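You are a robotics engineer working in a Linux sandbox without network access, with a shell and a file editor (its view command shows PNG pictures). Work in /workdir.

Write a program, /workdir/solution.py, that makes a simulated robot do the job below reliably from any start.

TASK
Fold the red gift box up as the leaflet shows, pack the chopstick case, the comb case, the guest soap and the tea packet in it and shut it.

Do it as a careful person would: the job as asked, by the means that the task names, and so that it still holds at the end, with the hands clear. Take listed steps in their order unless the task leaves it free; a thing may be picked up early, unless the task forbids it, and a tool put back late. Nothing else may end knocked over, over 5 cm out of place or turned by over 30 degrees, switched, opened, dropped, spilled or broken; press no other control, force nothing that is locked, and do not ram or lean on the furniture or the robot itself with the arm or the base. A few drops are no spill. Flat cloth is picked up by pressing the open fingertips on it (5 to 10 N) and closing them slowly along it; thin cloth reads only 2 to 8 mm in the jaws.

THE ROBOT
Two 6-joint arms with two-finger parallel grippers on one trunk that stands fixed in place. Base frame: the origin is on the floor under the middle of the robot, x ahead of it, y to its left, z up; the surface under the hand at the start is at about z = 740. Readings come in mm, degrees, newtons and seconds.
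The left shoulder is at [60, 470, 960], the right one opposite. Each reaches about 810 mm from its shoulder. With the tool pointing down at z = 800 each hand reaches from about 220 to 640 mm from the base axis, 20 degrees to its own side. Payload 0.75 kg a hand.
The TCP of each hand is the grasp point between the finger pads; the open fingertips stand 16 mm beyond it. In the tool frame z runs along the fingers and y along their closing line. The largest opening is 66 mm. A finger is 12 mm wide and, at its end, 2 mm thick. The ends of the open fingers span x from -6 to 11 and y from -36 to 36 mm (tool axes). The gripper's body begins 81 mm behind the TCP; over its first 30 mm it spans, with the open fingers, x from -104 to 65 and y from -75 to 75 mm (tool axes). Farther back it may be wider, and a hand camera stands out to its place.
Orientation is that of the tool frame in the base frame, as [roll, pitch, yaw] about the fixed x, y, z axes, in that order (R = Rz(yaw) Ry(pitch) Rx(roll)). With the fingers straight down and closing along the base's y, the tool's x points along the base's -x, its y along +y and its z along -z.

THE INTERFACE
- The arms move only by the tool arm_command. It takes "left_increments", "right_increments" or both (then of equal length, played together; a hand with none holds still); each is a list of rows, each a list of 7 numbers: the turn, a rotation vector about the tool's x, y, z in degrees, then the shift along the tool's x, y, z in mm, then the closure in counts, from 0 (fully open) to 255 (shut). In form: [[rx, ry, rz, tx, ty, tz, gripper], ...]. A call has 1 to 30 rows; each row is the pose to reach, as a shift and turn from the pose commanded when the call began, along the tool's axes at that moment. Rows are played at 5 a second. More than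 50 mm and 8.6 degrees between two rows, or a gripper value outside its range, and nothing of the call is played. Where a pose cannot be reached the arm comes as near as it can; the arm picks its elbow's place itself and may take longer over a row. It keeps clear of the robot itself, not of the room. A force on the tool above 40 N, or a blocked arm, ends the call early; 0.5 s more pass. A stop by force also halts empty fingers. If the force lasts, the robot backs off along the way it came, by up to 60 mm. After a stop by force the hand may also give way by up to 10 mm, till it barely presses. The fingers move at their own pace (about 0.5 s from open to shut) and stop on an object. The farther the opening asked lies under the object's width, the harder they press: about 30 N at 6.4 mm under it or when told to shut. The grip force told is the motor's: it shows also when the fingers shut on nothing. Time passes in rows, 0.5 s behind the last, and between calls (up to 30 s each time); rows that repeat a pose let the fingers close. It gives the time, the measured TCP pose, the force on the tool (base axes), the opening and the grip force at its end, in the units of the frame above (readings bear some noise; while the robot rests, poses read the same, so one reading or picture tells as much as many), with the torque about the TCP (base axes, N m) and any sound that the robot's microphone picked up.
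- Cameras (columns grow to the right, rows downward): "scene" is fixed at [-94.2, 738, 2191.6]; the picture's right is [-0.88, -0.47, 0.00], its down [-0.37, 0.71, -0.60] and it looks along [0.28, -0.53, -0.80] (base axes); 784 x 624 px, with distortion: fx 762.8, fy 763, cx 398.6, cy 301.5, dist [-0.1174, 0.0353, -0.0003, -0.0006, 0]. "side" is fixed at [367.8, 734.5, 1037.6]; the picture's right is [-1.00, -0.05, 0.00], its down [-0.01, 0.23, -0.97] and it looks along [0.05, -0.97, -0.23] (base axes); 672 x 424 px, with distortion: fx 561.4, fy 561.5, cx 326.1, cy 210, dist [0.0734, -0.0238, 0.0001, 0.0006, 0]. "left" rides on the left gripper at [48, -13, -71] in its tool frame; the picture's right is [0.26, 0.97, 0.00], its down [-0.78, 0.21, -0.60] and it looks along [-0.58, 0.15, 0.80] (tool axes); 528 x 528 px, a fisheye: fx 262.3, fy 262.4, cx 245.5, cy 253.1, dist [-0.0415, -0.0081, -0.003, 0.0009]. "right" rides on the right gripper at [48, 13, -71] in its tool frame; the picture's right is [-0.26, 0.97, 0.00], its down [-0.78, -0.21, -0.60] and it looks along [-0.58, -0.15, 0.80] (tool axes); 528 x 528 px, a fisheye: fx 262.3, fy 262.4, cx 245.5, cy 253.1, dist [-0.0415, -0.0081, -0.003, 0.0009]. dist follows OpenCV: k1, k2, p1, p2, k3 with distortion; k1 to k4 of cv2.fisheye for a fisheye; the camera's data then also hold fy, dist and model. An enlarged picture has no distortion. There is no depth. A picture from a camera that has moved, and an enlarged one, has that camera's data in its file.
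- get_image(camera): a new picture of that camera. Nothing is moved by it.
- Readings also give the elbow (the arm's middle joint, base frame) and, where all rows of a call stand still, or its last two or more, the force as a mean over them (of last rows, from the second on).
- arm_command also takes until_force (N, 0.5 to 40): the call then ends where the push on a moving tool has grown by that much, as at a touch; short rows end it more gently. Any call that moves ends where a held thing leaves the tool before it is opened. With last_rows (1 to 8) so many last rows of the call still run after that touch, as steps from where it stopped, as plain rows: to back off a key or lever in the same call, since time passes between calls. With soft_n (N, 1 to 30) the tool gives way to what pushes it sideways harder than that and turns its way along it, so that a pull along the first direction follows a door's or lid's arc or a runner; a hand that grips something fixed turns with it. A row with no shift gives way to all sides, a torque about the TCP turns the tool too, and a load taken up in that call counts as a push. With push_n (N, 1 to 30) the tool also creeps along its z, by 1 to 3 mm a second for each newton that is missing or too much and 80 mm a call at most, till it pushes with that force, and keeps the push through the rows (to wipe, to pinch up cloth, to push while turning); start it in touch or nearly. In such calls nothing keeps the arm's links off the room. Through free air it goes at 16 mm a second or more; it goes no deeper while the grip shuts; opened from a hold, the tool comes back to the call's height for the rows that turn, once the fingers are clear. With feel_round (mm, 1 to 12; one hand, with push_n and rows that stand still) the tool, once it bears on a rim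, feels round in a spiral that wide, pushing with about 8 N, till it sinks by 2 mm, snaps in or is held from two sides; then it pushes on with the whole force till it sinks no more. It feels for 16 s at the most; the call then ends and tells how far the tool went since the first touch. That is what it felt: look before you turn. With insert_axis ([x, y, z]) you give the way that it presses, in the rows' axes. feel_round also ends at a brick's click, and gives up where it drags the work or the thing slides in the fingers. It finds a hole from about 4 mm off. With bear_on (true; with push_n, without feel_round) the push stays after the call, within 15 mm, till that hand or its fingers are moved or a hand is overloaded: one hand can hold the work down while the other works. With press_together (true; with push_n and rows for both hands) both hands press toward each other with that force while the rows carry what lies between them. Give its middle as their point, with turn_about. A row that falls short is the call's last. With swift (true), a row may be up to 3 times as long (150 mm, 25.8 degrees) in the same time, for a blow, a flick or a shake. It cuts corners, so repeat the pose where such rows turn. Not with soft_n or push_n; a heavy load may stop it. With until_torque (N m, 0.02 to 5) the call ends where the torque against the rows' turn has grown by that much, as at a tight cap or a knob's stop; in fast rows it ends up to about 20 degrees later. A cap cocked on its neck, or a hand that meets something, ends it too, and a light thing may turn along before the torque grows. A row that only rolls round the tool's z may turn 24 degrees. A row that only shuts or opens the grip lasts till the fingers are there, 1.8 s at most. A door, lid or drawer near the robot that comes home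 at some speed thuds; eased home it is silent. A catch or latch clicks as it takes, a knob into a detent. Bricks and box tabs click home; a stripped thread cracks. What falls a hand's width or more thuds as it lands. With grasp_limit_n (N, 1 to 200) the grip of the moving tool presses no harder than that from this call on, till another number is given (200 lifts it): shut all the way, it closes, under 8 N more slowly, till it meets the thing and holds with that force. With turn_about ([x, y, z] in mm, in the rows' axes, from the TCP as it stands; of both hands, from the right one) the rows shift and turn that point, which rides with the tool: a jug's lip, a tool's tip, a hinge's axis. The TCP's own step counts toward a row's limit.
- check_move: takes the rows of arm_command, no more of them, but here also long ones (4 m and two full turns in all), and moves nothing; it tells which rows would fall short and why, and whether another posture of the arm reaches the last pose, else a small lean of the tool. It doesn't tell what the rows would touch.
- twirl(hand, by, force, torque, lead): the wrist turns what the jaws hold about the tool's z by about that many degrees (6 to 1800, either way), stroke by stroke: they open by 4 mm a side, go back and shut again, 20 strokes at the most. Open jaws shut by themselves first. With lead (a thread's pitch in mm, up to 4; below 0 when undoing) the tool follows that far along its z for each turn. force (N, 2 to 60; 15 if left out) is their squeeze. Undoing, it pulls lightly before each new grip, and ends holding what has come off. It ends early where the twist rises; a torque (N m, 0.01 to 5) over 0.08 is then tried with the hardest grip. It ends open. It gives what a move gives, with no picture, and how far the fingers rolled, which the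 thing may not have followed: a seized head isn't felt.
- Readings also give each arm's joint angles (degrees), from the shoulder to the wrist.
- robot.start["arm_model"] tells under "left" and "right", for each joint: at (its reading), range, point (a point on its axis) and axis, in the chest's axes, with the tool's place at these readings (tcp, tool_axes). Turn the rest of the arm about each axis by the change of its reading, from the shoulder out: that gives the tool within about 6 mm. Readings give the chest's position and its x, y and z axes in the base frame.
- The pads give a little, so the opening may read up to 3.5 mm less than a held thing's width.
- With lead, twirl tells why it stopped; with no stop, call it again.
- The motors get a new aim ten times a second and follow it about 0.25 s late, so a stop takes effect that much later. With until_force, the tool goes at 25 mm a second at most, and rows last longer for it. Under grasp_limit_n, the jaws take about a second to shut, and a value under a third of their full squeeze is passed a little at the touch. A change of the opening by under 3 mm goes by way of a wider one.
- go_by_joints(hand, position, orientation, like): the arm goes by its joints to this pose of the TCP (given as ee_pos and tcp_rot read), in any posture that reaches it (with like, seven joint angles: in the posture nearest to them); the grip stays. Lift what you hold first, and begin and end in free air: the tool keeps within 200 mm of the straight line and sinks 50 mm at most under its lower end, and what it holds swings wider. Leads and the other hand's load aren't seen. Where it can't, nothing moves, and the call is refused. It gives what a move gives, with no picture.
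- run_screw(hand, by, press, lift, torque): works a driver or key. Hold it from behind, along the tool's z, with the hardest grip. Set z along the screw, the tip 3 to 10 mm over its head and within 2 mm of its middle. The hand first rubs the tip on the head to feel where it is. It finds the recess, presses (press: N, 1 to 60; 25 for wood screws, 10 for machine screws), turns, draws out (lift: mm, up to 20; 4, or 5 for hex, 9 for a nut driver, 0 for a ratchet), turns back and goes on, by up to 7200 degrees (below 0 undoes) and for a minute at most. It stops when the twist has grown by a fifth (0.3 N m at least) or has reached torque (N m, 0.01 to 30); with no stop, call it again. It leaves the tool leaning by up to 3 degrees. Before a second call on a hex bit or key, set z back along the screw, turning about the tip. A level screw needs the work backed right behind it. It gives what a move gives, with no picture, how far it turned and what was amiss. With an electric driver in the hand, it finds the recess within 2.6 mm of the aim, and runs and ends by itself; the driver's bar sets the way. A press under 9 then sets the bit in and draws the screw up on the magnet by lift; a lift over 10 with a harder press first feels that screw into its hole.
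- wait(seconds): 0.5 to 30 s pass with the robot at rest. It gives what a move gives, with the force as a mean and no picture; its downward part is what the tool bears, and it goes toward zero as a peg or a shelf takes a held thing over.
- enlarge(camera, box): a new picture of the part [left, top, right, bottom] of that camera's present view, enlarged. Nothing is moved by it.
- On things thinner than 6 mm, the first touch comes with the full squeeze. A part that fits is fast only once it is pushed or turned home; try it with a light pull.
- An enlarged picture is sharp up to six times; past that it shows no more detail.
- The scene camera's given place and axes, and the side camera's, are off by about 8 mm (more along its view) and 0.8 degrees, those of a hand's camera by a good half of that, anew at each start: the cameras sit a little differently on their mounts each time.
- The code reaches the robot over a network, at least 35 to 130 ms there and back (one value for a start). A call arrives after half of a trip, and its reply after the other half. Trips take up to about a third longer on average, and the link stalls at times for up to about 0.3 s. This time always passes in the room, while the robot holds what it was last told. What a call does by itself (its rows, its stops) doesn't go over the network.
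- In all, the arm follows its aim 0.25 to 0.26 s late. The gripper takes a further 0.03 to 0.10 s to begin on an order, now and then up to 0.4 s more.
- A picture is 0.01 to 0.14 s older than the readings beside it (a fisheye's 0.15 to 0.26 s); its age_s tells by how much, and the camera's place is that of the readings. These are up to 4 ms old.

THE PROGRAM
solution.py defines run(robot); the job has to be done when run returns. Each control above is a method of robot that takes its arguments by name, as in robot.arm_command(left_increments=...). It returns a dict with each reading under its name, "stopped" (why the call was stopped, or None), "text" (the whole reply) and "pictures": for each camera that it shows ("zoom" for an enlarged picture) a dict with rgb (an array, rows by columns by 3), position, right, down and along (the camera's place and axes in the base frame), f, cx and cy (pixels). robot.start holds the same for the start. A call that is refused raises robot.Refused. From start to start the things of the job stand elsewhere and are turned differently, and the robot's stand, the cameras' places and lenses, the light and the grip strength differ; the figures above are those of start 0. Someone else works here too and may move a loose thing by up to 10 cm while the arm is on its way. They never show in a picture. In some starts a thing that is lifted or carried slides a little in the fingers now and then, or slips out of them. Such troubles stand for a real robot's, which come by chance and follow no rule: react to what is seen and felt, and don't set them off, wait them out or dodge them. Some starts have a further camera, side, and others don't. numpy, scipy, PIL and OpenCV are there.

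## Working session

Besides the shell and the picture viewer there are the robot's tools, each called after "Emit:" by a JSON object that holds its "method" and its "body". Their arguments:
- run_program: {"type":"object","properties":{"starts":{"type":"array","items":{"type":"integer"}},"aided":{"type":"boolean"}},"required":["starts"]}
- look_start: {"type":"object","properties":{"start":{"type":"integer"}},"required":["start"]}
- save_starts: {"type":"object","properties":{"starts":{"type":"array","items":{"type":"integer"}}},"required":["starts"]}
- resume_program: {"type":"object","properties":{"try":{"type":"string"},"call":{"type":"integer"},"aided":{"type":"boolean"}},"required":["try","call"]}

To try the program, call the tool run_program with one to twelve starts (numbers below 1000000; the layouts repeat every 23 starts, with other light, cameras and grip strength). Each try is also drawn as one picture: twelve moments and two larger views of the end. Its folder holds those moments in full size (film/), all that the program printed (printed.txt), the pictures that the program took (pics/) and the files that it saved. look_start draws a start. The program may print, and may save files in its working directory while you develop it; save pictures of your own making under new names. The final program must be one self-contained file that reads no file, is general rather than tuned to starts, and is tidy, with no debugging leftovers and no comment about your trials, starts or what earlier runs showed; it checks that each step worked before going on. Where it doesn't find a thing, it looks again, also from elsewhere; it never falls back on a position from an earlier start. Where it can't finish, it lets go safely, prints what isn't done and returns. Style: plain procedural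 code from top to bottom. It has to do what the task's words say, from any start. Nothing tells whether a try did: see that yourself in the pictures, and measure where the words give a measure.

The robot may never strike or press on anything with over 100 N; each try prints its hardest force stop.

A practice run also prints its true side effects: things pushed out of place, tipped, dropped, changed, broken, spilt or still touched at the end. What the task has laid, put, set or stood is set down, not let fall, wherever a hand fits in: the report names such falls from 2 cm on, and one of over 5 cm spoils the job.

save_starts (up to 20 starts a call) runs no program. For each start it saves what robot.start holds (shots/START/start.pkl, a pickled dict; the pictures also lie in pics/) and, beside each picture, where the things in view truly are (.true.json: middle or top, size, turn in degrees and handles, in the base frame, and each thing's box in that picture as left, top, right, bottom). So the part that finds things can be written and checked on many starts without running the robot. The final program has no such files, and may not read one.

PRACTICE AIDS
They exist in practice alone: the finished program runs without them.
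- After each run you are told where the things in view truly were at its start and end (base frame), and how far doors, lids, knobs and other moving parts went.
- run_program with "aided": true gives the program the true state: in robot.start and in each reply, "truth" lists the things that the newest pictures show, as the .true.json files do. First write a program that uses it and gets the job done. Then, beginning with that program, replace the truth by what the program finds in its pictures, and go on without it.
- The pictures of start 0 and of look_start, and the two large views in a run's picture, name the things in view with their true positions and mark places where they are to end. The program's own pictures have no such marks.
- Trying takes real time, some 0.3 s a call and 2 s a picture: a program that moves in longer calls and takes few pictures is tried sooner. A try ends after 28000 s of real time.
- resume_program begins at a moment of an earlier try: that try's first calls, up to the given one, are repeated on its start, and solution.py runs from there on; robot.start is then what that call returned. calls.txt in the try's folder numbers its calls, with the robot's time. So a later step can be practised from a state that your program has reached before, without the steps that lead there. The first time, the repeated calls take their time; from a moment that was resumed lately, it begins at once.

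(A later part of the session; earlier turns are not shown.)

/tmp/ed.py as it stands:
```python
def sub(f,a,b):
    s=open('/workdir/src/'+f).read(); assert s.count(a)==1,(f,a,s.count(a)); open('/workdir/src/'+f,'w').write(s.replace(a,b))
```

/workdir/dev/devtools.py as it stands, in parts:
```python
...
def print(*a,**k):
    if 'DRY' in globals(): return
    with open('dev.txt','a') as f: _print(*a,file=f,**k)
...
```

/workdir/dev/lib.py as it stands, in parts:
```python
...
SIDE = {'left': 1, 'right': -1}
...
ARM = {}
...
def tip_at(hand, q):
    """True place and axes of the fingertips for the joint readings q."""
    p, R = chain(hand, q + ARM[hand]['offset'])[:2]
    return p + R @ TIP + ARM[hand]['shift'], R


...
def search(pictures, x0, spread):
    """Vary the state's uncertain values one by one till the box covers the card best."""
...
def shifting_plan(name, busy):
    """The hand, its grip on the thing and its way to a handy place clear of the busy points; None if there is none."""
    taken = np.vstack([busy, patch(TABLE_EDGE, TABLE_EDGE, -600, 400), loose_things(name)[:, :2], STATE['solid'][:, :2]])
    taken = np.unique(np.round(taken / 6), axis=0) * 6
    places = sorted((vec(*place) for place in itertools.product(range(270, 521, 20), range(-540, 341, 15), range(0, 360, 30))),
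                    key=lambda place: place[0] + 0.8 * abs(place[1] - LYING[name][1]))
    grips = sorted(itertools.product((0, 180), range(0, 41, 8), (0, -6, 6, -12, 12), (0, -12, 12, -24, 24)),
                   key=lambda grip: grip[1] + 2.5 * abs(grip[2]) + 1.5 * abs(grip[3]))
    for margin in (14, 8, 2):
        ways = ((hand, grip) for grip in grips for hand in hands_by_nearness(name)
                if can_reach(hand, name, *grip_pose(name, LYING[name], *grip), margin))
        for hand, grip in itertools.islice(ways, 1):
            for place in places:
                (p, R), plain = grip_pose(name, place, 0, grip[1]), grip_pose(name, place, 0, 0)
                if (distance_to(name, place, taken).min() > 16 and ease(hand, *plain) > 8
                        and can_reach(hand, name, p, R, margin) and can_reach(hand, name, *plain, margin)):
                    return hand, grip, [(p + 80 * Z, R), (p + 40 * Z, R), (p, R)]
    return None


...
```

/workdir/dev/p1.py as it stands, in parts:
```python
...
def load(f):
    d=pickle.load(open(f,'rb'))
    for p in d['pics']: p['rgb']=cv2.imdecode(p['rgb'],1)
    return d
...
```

```bash
cd /workdir; cp dev/lib.py solution.py; for d in runs/076_start*; do echo "== $d $(grep -E 'press -1' $d/dev.txt | tail -1 | grep -oE 'lid=.*back=[0-9.]+')"; grep -E "NOT DONE|STOPPED|stopped|trouble|sticks|out of reach|TRAVEL" $d/dev.txt | cut -c1-170; grep -E "BOXMOVED" $d/dev.txt | grep -vE "fold_right_ears|bring_near|raise_front" | cut -c1-130; done; grep -h "in tray comb" runs/076_start170/dev.txt; grep -n "comb" runs/076_start170/dev.txt | cut -c1-200
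```

```text
== runs/076_start161 lid=96.4 tuck=82.5 Lwing=94.2 Rwing=93.8? back=85.8
trouble with the guest soap: the jaws did not close on it
  TRAVEL 483 guest soap left [-40.   41.6 105. ] lack 6 17
  TRAVEL 574 fold_tuck left [  8.  260.1 235. ] lack 10 10
  BOXMOVED 530 comb case [353.0, -25.0, 741.0] -1.0 -> [353.0, -31.0, 741.0] -1.0 0
  BOXMOVED 664 press [354.0, -34.0, 741.0] 0.0 -> [349.0, -31.0, 741.0] 1.0 0
== runs/076_start162 lid=96.6 tuck=82.4 Lwing=93.0 Rwing=94.3 back=85.6
  TRAVEL 97 chopstick case left [-17.2 370.   85. ] lack 7 37
  TRAVEL 449 guest soap left [-82.8 271.   85. ] lack 10 18
trouble with the chopstick case: it slipped out of the jaws
  BOXMOVED 422 roll [418.0, 49.0, 741.0] 0.0 -> [415.0, 45.0, 742.0] 0.0 0
== runs/076_start163 lid=96.4 tuck=82.6 Lwing=92.2 Rwing=95.7 back=85.8
STOPPED 365 stopped in row 3 (left hand): the held thing left the tool; the commanded pose is now the measured one
STOPPED 436 stopped in row 7 (right hand): the held thing left the tool; the commanded pose is now the measured one
  TRAVEL 507 comb case right [  35.4 -506.4   85. ] lack 6 25
  TRAVEL 591 fold_tuck left [  8.9 260.  235. ] lack 7 13
== runs/076_start164 lid=96.8 tuck=82.1 Lwing=92.3 Rwing=95.9 back=85.4
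  TRAVEL 106 guest soap left [278.  155.4 105. ] lack 9 34
== runs/076_start165 lid=96.2 tuck=82.7 Lwing=93.9 Rwing=93.7 back=85.9
  TRAVEL 534 comb case right [-40.   0. 105.] lack 5 28
  TRAVEL 584 fold_tuck left [  5.8 260.1 235. ] lack 7 13
== runs/076_start166 lid=96.1 tuck=82.8 Lwing=94.5 Rwing=94.4 back=86.0
trouble with the tea packet: the jaws did not close on it
STOPPED 449 stopped in row 7 (right hand): the held thing left the tool; the commanded pose is now the measured one
  BOXMOVED 658 press [345.0, -20.0, 741.0] -3.0 -> [338.0, -19.0, 741.0] -2.0 0
== runs/076_start167 lid=96.3 tuck=82.7 Lwing=92.9 Rwing=93.7 back=85.9
trouble with the chopstick case: the jaws did not close on it
  TRAVEL 565 fold_tuck left [  2.3 260.2 235. ] lack 8 10
== runs/076_start168 lid=96.5 tuck=82.4 Lwing=92.8 Rwing=94.4 back=85.6
trouble with the tea packet: the jaws did not close on it
STOPPED 466 stopped in row 5 (right hand): the held thing left the tool; the commanded pose is now the measured one
  TRAVEL 591 fold_tuck left [  6.9 260.1 235. ] lack 6 13
  BOXMOVED 416 right back ear [416.0, 39.0, 741.0] -1.0 -> [421.0, 43.0, 741.0] 1.0 0
  BOXMOVED 456 outer [418.0, 42.0, 742.0] -1.0 -> [422.0, 46.0, 742.0] -1.0 1
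  BOXMOVED 544 comb case [351.0, -28.0, 741.0] -1.0 -> [350.0, -34.0, 741.0] -1.0 0
== runs/076_start169 lid=96.5 tuck=82.4 Lwing=93.1 Rwing=93.6 back=85.6
  TRAVEL 91 chopstick case left [ 50.  290.1 105. ] lack 22 42
trouble with the guest soap: the jaws did not close on it
STOPPED 532 stopped in row 10 (right hand): the held thing left the tool; the commanded pose is now the measured one
trouble with the tea packet: stopped in row 10 (right hand): the held thing left the tool; the commanded pose is now the measured one
  TRAVEL 634 fold_tuck left [  8.1 260.1 235. ] lack 6 10
== runs/076_start170 lid=96.4 tuck=82.5 Lwing=93.9 Rwing=94.7 back=85.7
  TRAVEL 500 comb case right [ -40.6 -488.5  105. ] lack 5 38
  TRAVEL 508 comb case right [  17.9 -484.6   85. ] lack 8 31
STOPPED 513 stopped in row 1 (right hand): the force on the tool passed its limit at 40 N (the readings are from after the stop); the commanded pose is now the measured o
trouble with the comb case: stopped in row 1 (right hand): the force on the tool passed its limit at 40 N (the readings are from after the stop); the commanded pose is no
  TRAVEL 542 comb case right [-40.  -0. 105.] lack 9 34
== runs/076_start171 lid=96.5 tuck=82.4 Lwing=91.5 Rwing=94.3 back=85.6
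trouble with the guest soap: the jaws did not close on it
STOPPED 109 stopped in row 9 (left hand): the held thing left the tool; the commanded pose is now the measured one
trouble with the guest soap: stopped in row 9 (left hand): the held thing left the tool; the commanded pose is now the measured one
STOPPED 393 stopped in row 7 (left hand): the held thing left the tool; the commanded pose is now the measured one
  TRAVEL 511 tea packet right [-40.  -41.6 105. ] lack 11 51
  TRAVEL 581 fold_tuck left [  7.5 260.1 235. ] lack 5 10
== runs/076_start172 lid=96.5 tuck=82.5 Lwing=92.1 Rwing=93.5? back=85.7
STOPPED 451 stopped in row 5 (right hand): the held thing left the tool; the commanded pose is now the measured one
  TRAVEL 523 comb case right [-40.   0. 105.] lack 9 22
  TRAVEL 564 fold_tuck left [ 70.  150.  236.2] lack 7 14
  BOXMOVED 662 press [356.0, -23.0, 741.0] 0.0 -> [348.0, -22.0, 741.0] 2.0 0
  in tray comb case 2369.0 0.0 320.0
6:  [89] find comb case 7 pics 0.70 0.97 [ 313. -506.   37.] err [ 2.8 -3.3  1.1]
192:  plan comb case [ 313. -506.   37.] None
193:  plan comb case [ 313. -506.   37.] (('right', (180, 0, 0, 12)), array([ 362., -510.,  745.]))
194:  TRAVEL 500 comb case right [ -40.6 -488.5  105. ] lack 5 38
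195:  [504] find comb case 1 pics 0.62 1.00 [ 315.  -506.    36.5] err [ 4.4 -4.5  0.6]
197:  TRAVEL 508 comb case right [  17.9 -484.6   85. ] lack 8 31
200:trouble with the comb case: stopped in row 1 (right hand): the force on the tool passed its limit at 40 N (the readings are from after the stop); the commanded pose is now the measured one
201:  [520] find comb case 2 pics 0.65 0.96 [ 344.  -509.5  170. ] err [-6.  -1.6  1.1]
202:  plan comb case [ 344.  -509.5  170. ] (('right', (180, 0, 0, 0)), array([ 340.4, -531. ,  745. ]))
203:  [523] find comb case 1 pics 0.62 1.00 [ 344.5 -510.5  169. ] err [-6.7 -0.9  0.1]
206:  [535] find comb case 1 pics 0.63 1.00 [ 331.  -525.5  149.5] err [-5.6 -2.8  0.6]
207:  plan comb case [ 331.  -525.5  -30.5] (('right', (0, 0, 0)), array([338.9, -25.1, 746.5]))
208:  [538] find comb case 1 pics 0.64 1.00 [ 330.5 -525.5  149.5] err [-5.1 -2.5  0.6]
210:  TRAVEL 542 comb case right [-40.  -0. 105.] lack 9 34
212:  in tray comb case 2369.0 0.0 320.0
```

```bash
cd /workdir && sed -n 190,214p runs/076_start170/dev.txt | cut -c1-220; python3 - <<'EOF'
import sys,pickle
sys.path.insert(0,'dev')
import numpy as np
from lib import *
np.set_printoptions(precision=1,suppress=True,linewidth=200)
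d='runs/076_start170'
cp=pickle.load(open(d+'/cp_pack_things.pkl','rb'))
for h in SIDE: ARM[h]=cp['ARM'][h]
with open(d+'/log.pkl','rb') as f:
    try:
        while True:
            n,k,x=pickle.load(f)
            if 501<=n<=516:
                x=x['right']; p,R=tip_at('right',x['q']); print(n,k,p,tip_at('right',x['aim'])[0],'z',R[:,2].round(2),'x',R[:,0].round(2),'F',x['F'],x['gap'],x['q'])
    except EOFError: pass
EOF
grep -E "^(50[5-9]|51[0-4]) " runs/076_start170/calls.txt; cat runs/070_start140/printed.txt
```

```text
  in tray tea packet 2716.0 0.0 380.0
[500 892s] look right n777/916 [349.9 -25.2  -0.7] err [ 2.2 -0.2  0.4] 
  plan comb case [ 313. -506.   37.] None
  plan comb case [ 313. -506.   37.] (('right', (180, 0, 0, 12)), array([ 362., -510.,  745.]))
  TRAVEL 500 comb case right [ -40.6 -488.5  105. ] lack 5 38
  [504] find comb case 1 pics 0.62 1.00 [ 315.  -506.    36.5] err [ 4.4 -4.5  0.6]
  [507] took [ -42.6 -489.2    2.9] F [ 2.  -0.5  3.4]  [348.0, -30.0, 741.0] -1.0 0 gap 38.3
  TRAVEL 508 comb case right [  17.9 -484.6   85. ] lack 8 31
  [512] down [  15.9 -486.6    2.4] F [-2.9  0.7 17.7]  [348.0, -30.0, 741.0] -1.0 0 gap 37.5
STOPPED 513 stopped in row 1 (right hand): the force on the tool passed its limit at 40 N (the readings are from after the stop); the commanded pose is now the measured one
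trouble with the comb case: stopped in row 1 (right hand): the force on the tool passed its limit at 40 N (the readings are from after the stop); the commanded pose is now the measured one
  [520] find comb case 2 pics 0.65 0.96 [ 344.  -509.5  170. ] err [-6.  -1.6  1.1]
  plan comb case [ 344.  -509.5  170. ] (('right', (180, 0, 0, 0)), array([ 340.4, -531. ,  745. ]))
  [523] find comb case 1 pics 0.62 1.00 [ 344.5 -510.5  169. ] err [-6.7 -0.9  0.1]
  [526] took [  10.2 -488.2    3.6] F [ 3.1 -0.1  3.4]  [348.0, -30.0, 741.0] -1.0 0 gap 34.7
  [530] down [  -4.2 -506.3    3.4] F [-1.9  0.6 17.3]  [348.0, -30.0, 741.0] -1.0 0 gap 34.7
  [535] find comb case 1 pics 0.63 1.00 [ 331.  -525.5  149.5] err [-5.6 -2.8  0.6]
  plan comb case [ 331.  -525.5  -30.5] (('right', (0, 0, 0)), array([338.9, -25.1, 746.5]))
  [538] find comb case 1 pics 0.64 1.00 [ 330.5 -525.5  149.5] err [-5.1 -2.5  0.6]
  [541] took [  -4.1 -506.3    3.7] F [-2.4  0.1  3.6]  [348.0, -30.0, 741.0] -1.0 0 gap 34.7
  TRAVEL 542 comb case right [-40.  -0. 105.] lack 9 34
  [546] down [-12.2  -0.5   4.2] F [-2.3 -4.4  5.7]  [348.0, -30.0, 741.0] -1.0 0 gap 34.7
  in tray comb case 2369.0 0.0 320.0
[556 993s] look right n780/919 [349.9 -25.4  -0.7] err [ 2.1 -0.3  0.4] 
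  plan chopstick case [292.5 228.5  60. ] (('left', (0, 0, 0)), array([335.9, -25.2, 764.5]))
501 arm_command [ 360.  -431.2  890. ] [ 303.4 -513.2  845. ] z [ 0. -0. -1.] x [ 0.7  0.8 -0. ] F [8.4, 1.4, -1.0] 65.5 [  8.5  -2.  123.5  -5.1  61.3 140. ]
502 arm_command [ 300.4 -513.9  843.2] [ 303.4 -513.2  845. ] z [-0.  0. -1.] x [ 0.7  0.8 -0. ] F [0.6, -0.9, 3.7] 65.5 [ -9.4  -5.6 138.9  -4.8  49.9 121.6]
503 wait [ 300.1 -513.7  843.1] [ 303.4 -513.2  845. ] z [-0.  0. -1.] x [ 0.7  0.8 -0. ] F [0.8, -0.7, 3.4] 65.5 [ -9.4  -5.6 138.9  -4.8  49.8 121.7]
505 arm_command [ 302.1 -513.4  777.8] [ 305.4 -513.1  780. ] z [-0. -0. -1.] x [ 0.7  0.8 -0. ] F [0.9, -1.1, 3.4] 57.9 [ -9.2   7.2 142.   -5.1  34.1 123. ]
506 arm_command [ 302.8 -513.4  744. ] [ 305.4 -513.1  745. ] z [-0.  0. -1.] x [ 0.7  0.8 -0. ] F [1.6, -0.1, 3.8] 57.9 [ -9.3  14.7 142.4  -4.6  25.9 121.9]
507 arm_command [ 301.4 -513.8  742.9] [ 305.4 -513.1  745. ] z [-0. -0. -1.] x [ 0.7  0.8 -0. ] F [2.0, -0.5, 3.4] 38.3 [ -9.3  14.9 142.6  -5.1  25.7 122.8]
508 arm_command [ 304.6 -513.7  773.6] [ 305.4 -513.1  775. ] z [ 0. -0. -1.] x [0.7 0.8 0. ] F [-0.4, 0.9, -7.3] 38.2 [ -9.2   8.1 142.1  -4.9  32.5 122.5]
509 arm_command [ 378.4 -287.5  909.1] [ 362. -510.  825.] z [ 0. -0. -1.] x [-1. -0. -0.] F [-7.5, -4.1, -1.4] 38.2 [ 30.8   8.3 106.2  -5.1  68.4  31.2]
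510 arm_command [ 360.2 -511.8  823.4] [ 362. -510.  825.] z [-0. -0. -1.] x [-1. -0.  0.] F [1.6, 0.0, 4.4] 38.0 [ -6.4   7.4 127.4  -5.   48.   -6.2]
511 arm_command [ 359.7 -512.3  758.8] [ 362. -510.  760.] z [-0. -0. -1.] x [-1. -0.  0.] F [1.5, -0.1, 2.4] 38.0 [ -6.5  18.1 129.5  -5.1  35.3  -6.1]
512 arm_command [ 359.9 -512.   742.4] [ 362. -510.  741.] z [-0.  0. -1.] x [-1.  0.  0.] F [-2.9, 0.7, 17.7] 37.5 [ -6.5  21.1 129.6  -4.7  32.2  -5.7]
513 arm_command [ 359.2 -511.4  741.3] [ 362. -510.  741.] z [-0.  0. -1.] x [-1.  0.  0.] F [-0.2, 0.6, 0.0] 49.3 [ -6.5  21.3 129.6  -4.6  32.1  -6.1]
514 arm_command [ 359.6 -510.6  741.4] [ 359.2 -511.4  741.3] z [-0.  0. -1.] x [-1.  0.  0.] F [-2.8, 1.9, 3.5] 61.3 [ -6.5  21.3 129.6  -4.2  32.1  -6.5]
515 arm_command [ 359.2 -511.4  800.9] [ 359.5 -511.5  801.3] z [-0.  0. -1.] x [-1.  0.  0.] F [-0.7, -0.3, -4.8] 61.3 [ -6.5  10.9 128.4  -4.7  43.8  -5.9]
516 arm_command [ 264.7 -506.6  980.3] [ 265. -506.  980.] z [ 0. -0. -1.] x [-1. -0. -0.] F [0.3, -0.6, -4.7] 66.1 [ -8.2 -26.5 127.6  -5.   81.2  -8.1]
505 905.5 s arm_command
506 907.2 s arm_command
507 908.8 s arm_command
508 910.2 s arm_command
509 918.3 s arm_command
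510 921.5 s arm_command
511 923.3 s arm_command
512 925.0 s arm_command
513 925.8 s arm_command
514 926.8 s arm_command
trouble with the comb case: stopped in row 1 (right hand): the force on the tool passed its limit at 40 N (the readings are from after the stop); the commanded pose is now the measured one
The box is folded, packed and shut.
```

```bash
cd /workdir && python3 - <<'EOF'
import glob,re
import numpy as np
v=[]
for f in sorted(glob.glob('runs/07[16]_*/dev.txt')):
    L=open(f).read().split('\n')
    for i,l in enumerate(L):
        m=re.search(r'\] down \[(.*?)\] F \[(.*?)\]',l)
        if m:
            p=np.array(m[1].split(),float); F=np.array(m[2].split(),float)
            v.append((F[2],p[2],abs(p[0])<56 and abs(p[1])<100,'STOPPED' in L[i+1]))
v=np.array(v)
for inside in (1,0):
    w=v[v[:,2]==inside]; print(inside,len(w),np.percentile(w[:,0],[0,10,50,75,90,100]).round(1),w[w[:,3]==1])
print(np.sort(v[:,0])[-15:])
EOF
```

```text
1 96 [ 2.3  5.3  7.6  8.7 10.  16.4] []
0 55 [ 4.   9.5 16.4 18.2 20.8 25.8] [[17.7  2.4  0.   1. ]]
[18.2 18.3 18.4 19.  19.9 20.4 20.4 20.5 20.6 20.9 21.2 21.4 22.6 24.1
 25.8]
```

```bash
cd /workdir && cat > /tmp/e4.py <<'EOF'
exec(open('/tmp/ed.py').read())
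sub('i_pack.py','return hand, grip, [(p + 80 * Z, R), (p + 40 * Z, R), (p, R)]','return hand, grip, [(p + 80 * Z, R), (p + 40 * Z, R), (p + 2 * Z, R)]')
EOF
python3 /tmp/e4.py && python3 build.py dev/y2.py && python3 dry.py 9 | tail -1; cp dev/lib.py solution.py; cp dev/lib.py dev/clean_077.py; python3 -m pyflakes solution.py 2>&1 | head; grep -nE "#dev|truth|pickle|open\(|import " solution.py; grep -nE "^\s*#|  # " solution.py | grep -v -- "-----" | cut -c1-170; awk 'length>135' solution.py | wc -l; sed -n 1,30p solution.py; python3 - <<'EOF'
import ast,re
s=open('/workdir/solution.py').read()
t=ast.parse(s)
names=[n.name for n in t.body if isinstance(n,(ast.FunctionDef,ast.ClassDef))]+[x.id for n in t.body if isinstance(n,ast.Assign) for tt in n.targets for x in ast.walk(tt) if isinstance(x,ast.Name)]
print('unused:',[n for n in names if len(re.findall(r'\b'+n+r'\b',s))<2])
EOF
```

```text
press 
python3.13: No module named pyflakes
7:import itertools
8:import re
10:import numpy as np
11:import cv2
12:from scipy.ndimage import binary_erosion, map_coordinates
13:from scipy.optimize import least_squares
14:from scipy.spatial.transform import Rotation
372:# Box axes: u from the front wall toward the lid, v to the left, w up; mm on the flat blank.
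720:            # such a flap lies within the box's outline at most angles, so its own edges have to tell
900:# name: length, width, height
903:# name: x, y, yaw of each that lies on the table
1003:# blocks that make up a hand: from and to along the tool's x, along its y, and behind the fingertips
1008:# the plate that carries the arms, and the wall along the table's right side
1298:    # for each angle: the fingertips' distance from the crease and height on the ear, and the hand's azimuth, tilt and spin
1378:        # the left hand, which holds the box by a wall, gives way to the push
1387:        # the jaws stay wider if the inner finger has met the wall's end instead of passing over it
1417:# name: u and v in the box, the height it rests at, the directions that the hand may give it, how far off its middle it is held
1420:# the grips on whose way the hand has run into something
1611:# the angle to which a folded wing springs back
1775:# where the box stands for the walls and the left side, for the right side, and for packing and the lid
1920:    # the locked ears keep the back wall at this angle
0
"""Fold the red gift box, pack the four things in it and shut it.

The hands first take their bearings from the flat blank. Then one holds the card while the other creases and
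folds it: walls, ears, side walls, and after packing the tuck flap, the wings and the lid. JOB lists the steps.
Lengths are in mm, angles in degrees and forces in newtons.
"""
import itertools
import re

import numpy as np
import cv2
from scipy.ndimage import binary_erosion, map_coordinates
from scipy.optimize import least_squares
from scipy.spatial.transform import Rotation

# ---------------------------------------------------------------- geometry

X, Y, Z = np.eye(3)
TABLE, TABLE_EDGE = 740.0, 212
SIDE = {'left': 1, 'right': -1}
OTHER = {'left': 'right', 'right': 'left'}
TIP = np.array([3.1, 0.0, 16.0])
FLANGE = np.array([[0, 0, 1], [0, 1, 0], [-1, 0, 0.0]])
LINKS = np.array([[0, 0, 0], [59.55, 0, 300], [200, 0, 0], [100, 0, 0], [104.7, 0, 0], [95, 0, 0]])
LIMITS = np.array([[-175, 175], [-104, 70], [2, 178], [-175, 175], [-105, 126], [-175, 175.0]])


class Failed(Exception):
    """A step that could not be done."""

unused: []
```

Emit:
{"method": "run_program", "body": {"starts": [173,174,175,176,177,178,179,180,181,182,183,184]}}

```text
start 173: the program ran to its end; ended at 1268 s after 681 calls; force stops 0; side effects: none; picture: runs/077_start173/film.png
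truly, at the start (base frame, mm): red gift box middle [349.0, -140.0, 741.0], turned -58.0 degrees; chopstick case middle [331.0, 254.0, 748.0], turned -126.0 degrees; red gift box inside top [352.0, -138.0, 742.0], turned -58.0 degrees; comb case middle [529.0, -472.0, 748.0], turned 103.0 degrees; guest soap middle [525.0, 131.0, 749.0], turned 24.0 degrees; tea packet middle [389.0, -413.0, 749.0], turned 62.0 degrees; red gift box left back ear middle [354.0, 9.0, 741.0], turned to 0.0 degrees (shut 90.0, open 0.0); red gift box left lid wing middle [433.0, 47.0, 741.0], turned to 0.0 degrees (shut 90.0, open 0.0); red gift box left wall top middle [264.0, -4.0, 741.0], turned to 0.0 degrees (shut 90.0, open 0.0); red gift box left inner wall middle [248.0, 22.0, 741.0], turned to 0.0 degrees (shut 90.0, open 0.0); red gift box left outer wall middle [280.0, -30.0, 741.0], turned to 0.0 degrees (shut 90.0, open 0.0); red gift box back wall middle [420.0, -95.0, 741.0], turned to -0.0 degrees (shut 90.0, open 0.0); red gift box lid middle [491.0, -51.0, 741.0], turned to -0.0 degrees (shut 90.0, open 0.0); red gift box left front ear middle [213.0, -79.0, 741.0], turned to -0.0 degrees (shut 90.0, open 0.0); red gift box right front ear middle [343.0, -288.0, 741.0], turned to -0.0 degrees (shut 90.0, open 0.0); red gift box tuck flap middle [559.0, -9.0, 741.0], turned to -0.0 degrees (shut 90.0, open 0.0)
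truly, at the end (base frame, mm): red gift box middle [335.0, -37.0, 741.0], turned -90.0 degrees; chopstick case middle [321.0, -36.0, 768.0], turned -91.0 degrees; red gift box inside top [339.0, -37.0, 742.0], turned -90.0 degrees; comb case middle [337.0, -35.0, 750.0], turned -2.0 degrees; guest soap middle [333.0, 20.0, 751.0], turned 179.0 degrees; tea packet middle [332.0, -90.0, 751.0], turned 179.0 degrees; knurled post middle [325.0, 345.0, 780.0], turned 90.0 degrees; knurled post middle [415.0, 345.0, 780.0], turned 90.0 degrees; red gift box left wall top middle [335.0, 61.0, 798.0], turned to 92.4 degrees (shut 90.0, open 0.0); red gift box right wall top middle [334.0, -136.0, 798.0], turned to 90.1 degrees (shut 90.0, open 0.0); red gift box left outer wall middle [335.0, 64.0, 770.0], turned to 89.5 degrees (shut 90.0, open 0.0); red gift box right outer wall middle [334.0, -138.0, 770.0], turned to 89.5 degrees (shut 90.0, open 0.0); red gift box right back ear middle [368.0, -136.0, 770.0], turned to 89.5 degrees (shut 90.0, open 0.0); red gift box left back ear middle [369.0, 61.0, 770.0], turned to 89.5 degrees (shut 90.0, open 0.0); red gift box left lid wing middle [340.0, 53.0, 775.0], turned to 94.4 degrees (shut 90.0, open 0.0); red gift box left inner wall middle [335.0, 59.0, 770.0], turned to 87.6 degrees (shut 90.0, open 0.0)
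truly, parts that move: red gift box left back ear turns from 90 (shut) to 0 (open) degrees: 0 at the start, -11.5 to 149.8 on the way, 89.5 at the end; red gift box left lid wing turns from 90 (shut) to 0 (open) degrees: 0 at the start, -14.7 to 158.6 on the way, 94.4 at the end; red gift box left wall top turns from 90 (shut) to 0 (open) degrees: 0 at the start, -1 to 130.7 on the way, 92.4 at the end; red gift box left inner wall turns from 90 (shut) to 0 (open) degrees: 0 at the start, 0 to 104.2 on the way, 87.6 at the end; red gift box left outer wall turns from 90 (shut) to 0 (open) degrees: 0 at the start, -0.1 to 90.7 on the way, 89.5 at the end; red gift box back wall turns from 90 (shut) to 0 (open) degrees: -0 at the start, -0.7 to 85.6 on the way, 85.6 at the end; red gift box lid turns from 90 (shut) to 0 (open) degrees: -0 at the start, -3.2 to 96.6 on the way, 96.6 at the end; red gift box left front ear turns from 90 (shut) to 0 (open) degrees: -0 at the start, -9.9 to 147.9 on the way, 89.5 at the end
The box is folded, packed and shut.

start 174: the program ran to its end; ended at 1212 s after 654 calls; force stops 0; side effects: none; picture: runs/077_start174/film.png
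truly, at the start (base frame, mm): red gift box middle [344.0, -84.0, 741.0], turned -98.0 degrees; chopstick case middle [555.0, 127.0, 748.0], turned -126.0 degrees; red gift box inside top [348.0, -85.0, 742.0], turned -98.0 degrees; comb case middle [496.0, -406.0, 748.0], turned 89.0 degrees; guest soap middle [390.0, 191.0, 749.0], turned -110.0 degrees; tea packet middle [288.0, -428.0, 749.0], turned 141.0 degrees; red gift box left wall top middle [366.0, 74.0, 741.0], turned to 0.0 degrees (shut 90.0, open 0.0); red gift box left outer wall middle [362.0, 44.0, 741.0], turned to 0.0 degrees (shut 90.0, open 0.0); red gift box left inner wall middle [371.0, 104.0, 741.0], turned to 0.0 degrees (shut 90.0, open 0.0); red gift box right inner wall middle [316.0, -273.0, 741.0], turned to 0.0 degrees (shut 90.0, open 0.0); red gift box left front ear middle [279.0, 49.0, 741.0], turned to -0.0 degrees (shut 90.0, open 0.0); red gift box right wall top middle [321.0, -243.0, 741.0], turned to 0.0 degrees (shut 90.0, open 0.0); red gift box right back ear middle [408.0, -218.0, 741.0], turned to 0.0 degrees (shut 90.0, open 0.0); red gift box left back ear middle [443.0, 25.0, 741.0], turned to 0.0 degrees (shut 90.0, open 0.0); red gift box right outer wall middle [325.0, -213.0, 741.0], turned to 0.0 degrees (shut 90.0, open 0.0); red gift box right lid wing middle [495.0, -221.0, 741.0], turned to 0.0 degrees (shut 90.0, open 0.0)
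truly, at the end (base frame, mm): red gift box middle [344.0, -36.0, 741.0], turned -91.0 degrees; chopstick case middle [332.0, -35.0, 768.0], turned -91.0 degrees; red gift box inside top [348.0, -36.0, 742.0], turned -91.0 degrees; comb case middle [343.0, -34.0, 750.0], turned 179.0 degrees; guest soap middle [343.0, 23.0, 751.0], turned -1.0 degrees; tea packet middle [340.0, -90.0, 751.0], turned -1.0 degrees; knurled post middle [325.0, 345.0, 780.0], turned 90.0 degrees; knurled post middle [415.0, 345.0, 780.0], turned 90.0 degrees; red gift box right wall top middle [343.0, -135.0, 798.0], turned to 89.0 degrees (shut 90.0, open 0.0); red gift box left wall top middle [345.0, 63.0, 798.0], turned to 96.0 degrees (shut 90.0, open 0.0); red gift box right outer wall middle [343.0, -137.0, 770.0], turned to 89.5 degrees (shut 90.0, open 0.0); red gift box left outer wall middle [345.0, 65.0, 770.0], turned to 89.5 degrees (shut 90.0, open 0.0); red gift box right back ear middle [377.0, -135.0, 770.0], turned to 89.5 degrees (shut 90.0, open 0.0); red gift box right inner wall middle [343.0, -132.0, 770.0], turned to 90.4 degrees (shut 90.0, open 0.0); red gift box right lid wing middle [348.0, -126.0, 775.0], turned to 96.9 degrees (shut 90.0, open 0.0); red gift box left back ear middle [378.0, 63.0, 770.0], turned to 89.5 degrees (shut 90.0, open 0.0)
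truly, parts that move: red gift box left wall top turns from 90 (shut) to 0 (open) degrees: 0 at the start, -1.3 to 128.8 on the way, 96 at the end; red gift box left outer wall turns from 90 (shut) to 0 (open) degrees: 0 at the start, -0.1 to 90.8 on the way, 89.5 at the end; red gift box left inner wall turns from 90 (shut) to 0 (open) degrees: 0 at the start, 0 to 90.3 on the way, 83.9 at the end; red gift box right inner wall turns from 90 (shut) to 0 (open) degrees: 0 at the start, 0 to 92.3 on the way, 90.4 at the end; red gift box left front ear turns from 90 (shut) to 0 (open) degrees: -0 at the start, -8.1 to 146.7 on the way, 89.5 at the end; red gift box right wall top turns from 90 (shut) to 0 (open) degrees: 0 at the start, 0 to 125.3 on the way, 89 at the end; red gift box right back ear turns from 90 (shut) to 0 (open) degrees: 0 at the start, -1.2 to 147.3 on the way, 89.5 at the end; red gift box left back ear turns from 90 (shut) to 0 (open) degrees: 0 at the start, -12.6 to 148.2 on the way, 89.5 at the end
The box is folded, packed and shut.

start 175: the program ran to its end; ended at 1203 s after 645 calls; force stops 0; side effects: none; picture: runs/077_start175/film.png
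truly, at the start (base frame, mm): red gift box middle [356.0, -157.0, 741.0], turned -120.0 degrees; chopstick case middle [342.0, 232.0, 748.0], turned 162.0 degrees; red gift box inside top [360.0, -159.0, 742.0], turned -120.0 degrees; comb case middle [288.0, -518.0, 748.0], turned 76.0 degrees; guest soap middle [573.0, 113.0, 749.0], turned -30.0 degrees; tea packet middle [578.0, -415.0, 749.0], turned 36.0 degrees; red gift box left front ear middle [346.0, -9.0, 741.0], turned to -0.0 degrees (shut 90.0, open 0.0); red gift box left wall top middle [436.0, -18.0, 741.0], turned to 0.0 degrees (shut 90.0, open 0.0); red gift box left inner wall middle [452.0, 9.0, 741.0], turned to 0.0 degrees (shut 90.0, open 0.0); red gift box left outer wall middle [421.0, -44.0, 741.0], turned to 0.0 degrees (shut 90.0, open 0.0); red gift box right back ear middle [367.0, -305.0, 741.0], turned to 0.0 degrees (shut 90.0, open 0.0); red gift box right inner wall middle [261.0, -322.0, 741.0], turned to 0.0 degrees (shut 90.0, open 0.0); red gift box right wall top middle [276.0, -296.0, 741.0], turned to 0.0 degrees (shut 90.0, open 0.0); red gift box right outer wall middle [292.0, -269.0, 741.0], turned to 0.0 degrees (shut 90.0, open 0.0); red gift box right lid wing middle [447.0, -340.0, 741.0], turned to 0.0 degrees (shut 90.0, open 0.0); red gift box front wall middle [284.0, -115.0, 741.0], turned to 0.0 degrees (shut 90.0, open 0.0)
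truly, at the end (base frame, mm): red gift box middle [335.0, -21.0, 741.0], turned -89.0 degrees; chopstick case middle [322.0, -25.0, 768.0], turned 91.0 degrees; red gift box inside top [339.0, -21.0, 742.0], turned -89.0 degrees; comb case middle [336.0, -23.0, 750.0], turned -176.0 degrees; guest soap middle [330.0, 30.0, 751.0], turned 3.0 degrees; tea packet middle [336.0, -76.0, 751.0], turned 3.0 degrees; knurled post middle [325.0, 345.0, 780.0], turned 90.0 degrees; knurled post middle [415.0, 345.0, 780.0], turned 90.0 degrees; red gift box left wall top middle [333.0, 78.0, 798.0], turned to 92.1 degrees (shut 90.0, open 0.0); red gift box right wall top middle [337.0, -120.0, 798.0], turned to 89.6 degrees (shut 90.0, open 0.0); red gift box left outer wall middle [333.0, 80.0, 770.0], turned to 89.5 degrees (shut 90.0, open 0.0); red gift box right outer wall middle [337.0, -122.0, 770.0], turned to 89.5 degrees (shut 90.0, open 0.0); red gift box left back ear middle [366.0, 78.0, 770.0], turned to 89.5 degrees (shut 90.0, open 0.0); red gift box left lid wing middle [337.0, 70.0, 775.0], turned to 92.8 degrees (shut 90.0, open 0.0); red gift box right back ear middle [371.0, -119.0, 770.0], turned to 89.5 degrees (shut 90.0, open 0.0); red gift box right lid wing middle [341.0, -112.0, 775.0], turned to 93.8 degrees (shut 90.0, open 0.0)
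truly, parts that move: red gift box left front ear turns from 90 (shut) to 0 (open) degrees: -0 at the start, -11.5 to 147.8 on the way, 89.5 at the end; red gift box left wall top turns from 90 (shut) to 0 (open) degrees: 0 at the start, -1.3 to 130.4 on the way, 92.1 at the end; red gift box left inner wall turns from 90 (shut) to 0 (open) degrees: 0 at the start, 0 to 105.2 on the way, 87.9 at the end; red gift box left outer wall turns from 90 (shut) to 0 (open) degrees: 0 at the start, -0.1 to 90.6 on the way, 89.5 at the end; red gift box right back ear turns from 90 (shut) to 0 (open) degrees: 0 at the start, -1.2 to 140.6 on the way, 89.5 at the end; red gift box right inner wall turns from 90 (shut) to 0 (open) degrees: 0 at the start, 0 to 107.8 on the way, 90 at the end; red gift box right wall top turns from 90 (shut) to 0 (open) degrees: 0 at the start, 0 to 126.1 on the way, 89.6 at the end; red gift box right outer wall turns from 90 (shut) to 0 (open) degrees: 0 at the start, 0 to 90.4 on the way, 89.5 at the end
The box is folded, packed and shut.

start 176: the program ran to its end; ended at 1326 s after 722 calls; force stops 0; side effects: none; picture: runs/077_start176/film.png
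truly, at the start (base frame, mm): red gift box middle [353.0, -89.0, 741.0], turned -117.0 degrees; chopstick case middle [365.0, 226.0, 748.0], turned -161.0 degrees; red gift box inside top [357.0, -91.0, 742.0], turned -117.0 degrees; comb case middle [396.0, -340.0, 748.0], turned -140.0 degrees; guest soap middle [584.0, 107.0, 749.0], turned -59.0 degrees; tea packet middle [587.0, -325.0, 749.0], turned -44.0 degrees; red gift box left front ear middle [334.0, 58.0, 741.0], turned to -0.0 degrees (shut 90.0, open 0.0); red gift box left outer wall middle [411.0, 27.0, 741.0], turned to 0.0 degrees (shut 90.0, open 0.0); red gift box left wall top middle [425.0, 54.0, 741.0], turned to 0.0 degrees (shut 90.0, open 0.0); red gift box left inner wall middle [439.0, 81.0, 741.0], turned to 0.0 degrees (shut 90.0, open 0.0); red gift box front wall middle [278.0, -51.0, 741.0], turned to 0.0 degrees (shut 90.0, open 0.0); red gift box right back ear middle [372.0, -236.0, 741.0], turned to 0.0 degrees (shut 90.0, open 0.0); red gift box left back ear middle [482.0, -16.0, 741.0], turned to 0.0 degrees (shut 90.0, open 0.0); red gift box right lid wing middle [453.0, -267.0, 741.0], turned to 0.0 degrees (shut 90.0, open 0.0); red gift box right outer wall middle [295.0, -204.0, 741.0], turned to 0.0 degrees (shut 90.0, open 0.0); red gift box right wall top middle [281.0, -232.0, 741.0], turned to 0.0 degrees (shut 90.0, open 0.0)
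truly, at the end (base frame, mm): red gift box middle [343.0, -31.0, 741.0], turned -92.0 degrees; chopstick case middle [329.0, -29.0, 768.0], turned -92.0 degrees; red gift box inside top [347.0, -31.0, 742.0], turned -92.0 degrees; comb case middle [340.0, -30.0, 750.0], turned -2.0 degrees; guest soap middle [339.0, 21.0, 751.0], turned -1.0 degrees; tea packet middle [339.0, -82.0, 751.0], turned 178.0 degrees; knurled post middle [325.0, 345.0, 780.0], turned 90.0 degrees; knurled post middle [415.0, 345.0, 780.0], turned 90.0 degrees; red gift box left wall top middle [346.0, 68.0, 798.0], turned to 93.0 degrees (shut 90.0, open 0.0); red gift box right wall top middle [340.0, -129.0, 798.0], turned to 88.9 degrees (shut 90.0, open 0.0); red gift box left outer wall middle [346.0, 70.0, 770.0], turned to 89.5 degrees (shut 90.0, open 0.0); red gift box right outer wall middle [340.0, -132.0, 770.0], turned to 89.5 degrees (shut 90.0, open 0.0); red gift box left lid wing middle [350.0, 61.0, 775.0], turned to 91.3 degrees (shut 90.0, open 0.0); red gift box right back ear middle [373.0, -130.0, 770.0], turned to 89.5 degrees (shut 90.0, open 0.0); red gift box left back ear middle [379.0, 67.0, 770.0], turned to 89.5 degrees (shut 90.0, open 0.0); offer board middle [542.0, 360.0, 815.0], turned -90.0 degrees
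truly, parts that move: red gift box left front ear turns from 90 (shut) to 0 (open) degrees: -0 at the start, -12.8 to 147.7 on the way, 89.5 at the end; red gift box left outer wall turns from 90 (shut) to 0 (open) degrees: 0 at the start, -0.1 to 90.8 on the way, 89.5 at the end; red gift box left wall top turns from 90 (shut) to 0 (open) degrees: 0 at the start, -0.7 to 130.4 on the way, 93 at the end; red gift box left inner wall turns from 90 (shut) to 0 (open) degrees: 0 at the start, 0 to 105.3 on the way, 86.6 at the end; red gift box front wall turns from 90 (shut) to 0 (open) degrees: 0 at the start, -0.2 to 147 on the way, 85.6 at the end; red gift box right back ear turns from 90 (shut) to 0 (open) degrees: 0 at the start, -1.2 to 143.4 on the way, 89.5 at the end; red gift box left back ear turns from 90 (shut) to 0 (open) degrees: 0 at the start, -12.2 to 150.2 on the way, 89.5 at the end; red gift box right lid wing turns from 90 (shut) to 0 (open) degrees: 0 at the start, 0 to 162.1 on the way, 96.7 at the end
The box is folded, packed and shut.

start 177: the program ran to its end; ended at 1241 s after 670 calls; force stops 0; side effects: none; picture: runs/077_start177/film.png
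truly, at the start (base frame, mm): red gift box middle [351.0, -118.0, 741.0], turned -98.0 degrees; chopstick case middle [579.0, 137.0, 748.0], turned -126.0 degrees; red gift box inside top [355.0, -119.0, 742.0], turned -98.0 degrees; comb case middle [437.0, -411.0, 748.0], turned 9.0 degrees; guest soap middle [293.0, 176.0, 749.0], turned 155.0 degrees; tea packet middle [473.0, -508.0, 749.0], turned 62.0 degrees; red gift box left front ear middle [287.0, 16.0, 741.0], turned to -0.0 degrees (shut 90.0, open 0.0); red gift box right wall top middle [327.0, -277.0, 741.0], turned to 0.0 degrees (shut 90.0, open 0.0); red gift box right outer wall middle [332.0, -246.0, 741.0], turned to 0.0 degrees (shut 90.0, open 0.0); red gift box right inner wall middle [323.0, -307.0, 741.0], turned to 0.0 degrees (shut 90.0, open 0.0); red gift box left outer wall middle [370.0, 10.0, 741.0], turned to 0.0 degrees (shut 90.0, open 0.0); red gift box left wall top middle [374.0, 40.0, 741.0], turned to 0.0 degrees (shut 90.0, open 0.0); red gift box right front ear middle [251.0, -228.0, 741.0], turned to -0.0 degrees (shut 90.0, open 0.0); red gift box front wall middle [268.0, -106.0, 741.0], turned to 0.0 degrees (shut 90.0, open 0.0); red gift box right back ear middle [415.0, -252.0, 741.0], turned to 0.0 degrees (shut 90.0, open 0.0); red gift box left inner wall middle [379.0, 70.0, 741.0], turned to 0.0 degrees (shut 90.0, open 0.0)
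truly, at the end (base frame, mm): red gift box middle [342.0, -28.0, 741.0], turned -90.0 degrees; chopstick case middle [329.0, -30.0, 768.0], turned -90.0 degrees; red gift box inside top [346.0, -28.0, 742.0], turned -90.0 degrees; comb case middle [344.0, -26.0, 750.0], turned 179.0 degrees; guest soap middle [342.0, 32.0, 751.0], turned 179.0 degrees; tea packet middle [340.0, -79.0, 751.0], turned -1.0 degrees; knurled post middle [325.0, 345.0, 780.0], turned 90.0 degrees; knurled post middle [415.0, 345.0, 780.0], turned 90.0 degrees; red gift box left wall top middle [341.0, 71.0, 798.0], turned to 91.0 degrees (shut 90.0, open 0.0); red gift box right wall top middle [342.0, -127.0, 798.0], turned to 89.8 degrees (shut 90.0, open 0.0); red gift box left outer wall middle [341.0, 73.0, 770.0], turned to 89.5 degrees (shut 90.0, open 0.0); red gift box right outer wall middle [343.0, -129.0, 770.0], turned to 89.5 degrees (shut 90.0, open 0.0); red gift box left lid wing middle [346.0, 64.0, 774.0], turned to 91.8 degrees (shut 90.0, open 0.0); red gift box left back ear middle [375.0, 71.0, 770.0], turned to 89.5 degrees (shut 90.0, open 0.0); red gift box left inner wall middle [341.0, 68.0, 770.0], turned to 89.0 degrees (shut 90.0, open 0.0); red gift box right back ear middle [376.0, -126.0, 770.0], turned to 89.5 degrees (shut 90.0, open 0.0)
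truly, parts that move: red gift box left front ear turns from 90 (shut) to 0 (open) degrees: -0 at the start, -9.8 to 149.5 on the way, 89.5 at the end; red gift box right wall top turns from 90 (shut) to 0 (open) degrees: 0 at the start, 0 to 124.7 on the way, 89.8 at the end; red gift box right outer wall turns from 90 (shut) to 0 (open) degrees: 0 at the start, 0 to 90.3 on the way, 89.5 at the end; red gift box right inner wall turns from 90 (shut) to 0 (open) degrees: 0 at the start, 0 to 107.7 on the way, 89.8 at the end; red gift box left outer wall turns from 90 (shut) to 0 (open) degrees: 0 at the start, -0.2 to 90.7 on the way, 89.5 at the end; red gift box left wall top turns from 90 (shut) to 0 (open) degrees: 0 at the start, -0.8 to 128.4 on the way, 91 at the end; red gift box right front ear turns from 90 (shut) to 0 (open) degrees: -0 at the start, -9.8 to 148.2 on the way, 89.5 at the end; red gift box front wall turns from 90 (shut) to 0 (open) degrees: 0 at the start, 0 to 145.5 on the way, 85.3 at the end
The box is folded, packed and shut.

start 178: the program ran to its end; ended at 1206 s after 667 calls; force stops 0; side effects: none; picture: runs/077_start178/film.png
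truly, at the start (base frame, mm): red gift box middle [377.0, -44.0, 741.0], turned -111.0 degrees; chopstick case middle [419.0, 248.0, 748.0], turned -123.0 degrees; red gift box inside top [381.0, -45.0, 742.0], turned -111.0 degrees; comb case middle [341.0, -398.0, 748.0], turned -85.0 degrees; guest soap middle [535.0, 134.0, 749.0], turned -54.0 degrees; tea packet middle [544.0, -312.0, 749.0], turned 7.0 degrees; red gift box left front ear middle [344.0, 101.0, 741.0], turned to -0.0 degrees (shut 90.0, open 0.0); red gift box left outer wall middle [424.0, 77.0, 741.0], turned to 0.0 degrees (shut 90.0, open 0.0); red gift box right outer wall middle [331.0, -165.0, 741.0], turned to 0.0 degrees (shut 90.0, open 0.0); red gift box right wall top middle [320.0, -193.0, 741.0], turned to 0.0 degrees (shut 90.0, open 0.0); red gift box front wall middle [299.0, -14.0, 741.0], turned to 0.0 degrees (shut 90.0, open 0.0); red gift box left wall top middle [435.0, 106.0, 741.0], turned to 0.0 degrees (shut 90.0, open 0.0); red gift box right inner wall middle [309.0, -222.0, 741.0], turned to 0.0 degrees (shut 90.0, open 0.0); red gift box right front ear middle [256.0, -129.0, 741.0], turned to -0.0 degrees (shut 90.0, open 0.0); red gift box left inner wall middle [446.0, 134.0, 741.0], turned to 0.0 degrees (shut 90.0, open 0.0); red gift box right back ear middle [410.0, -188.0, 741.0], turned to 0.0 degrees (shut 90.0, open 0.0)
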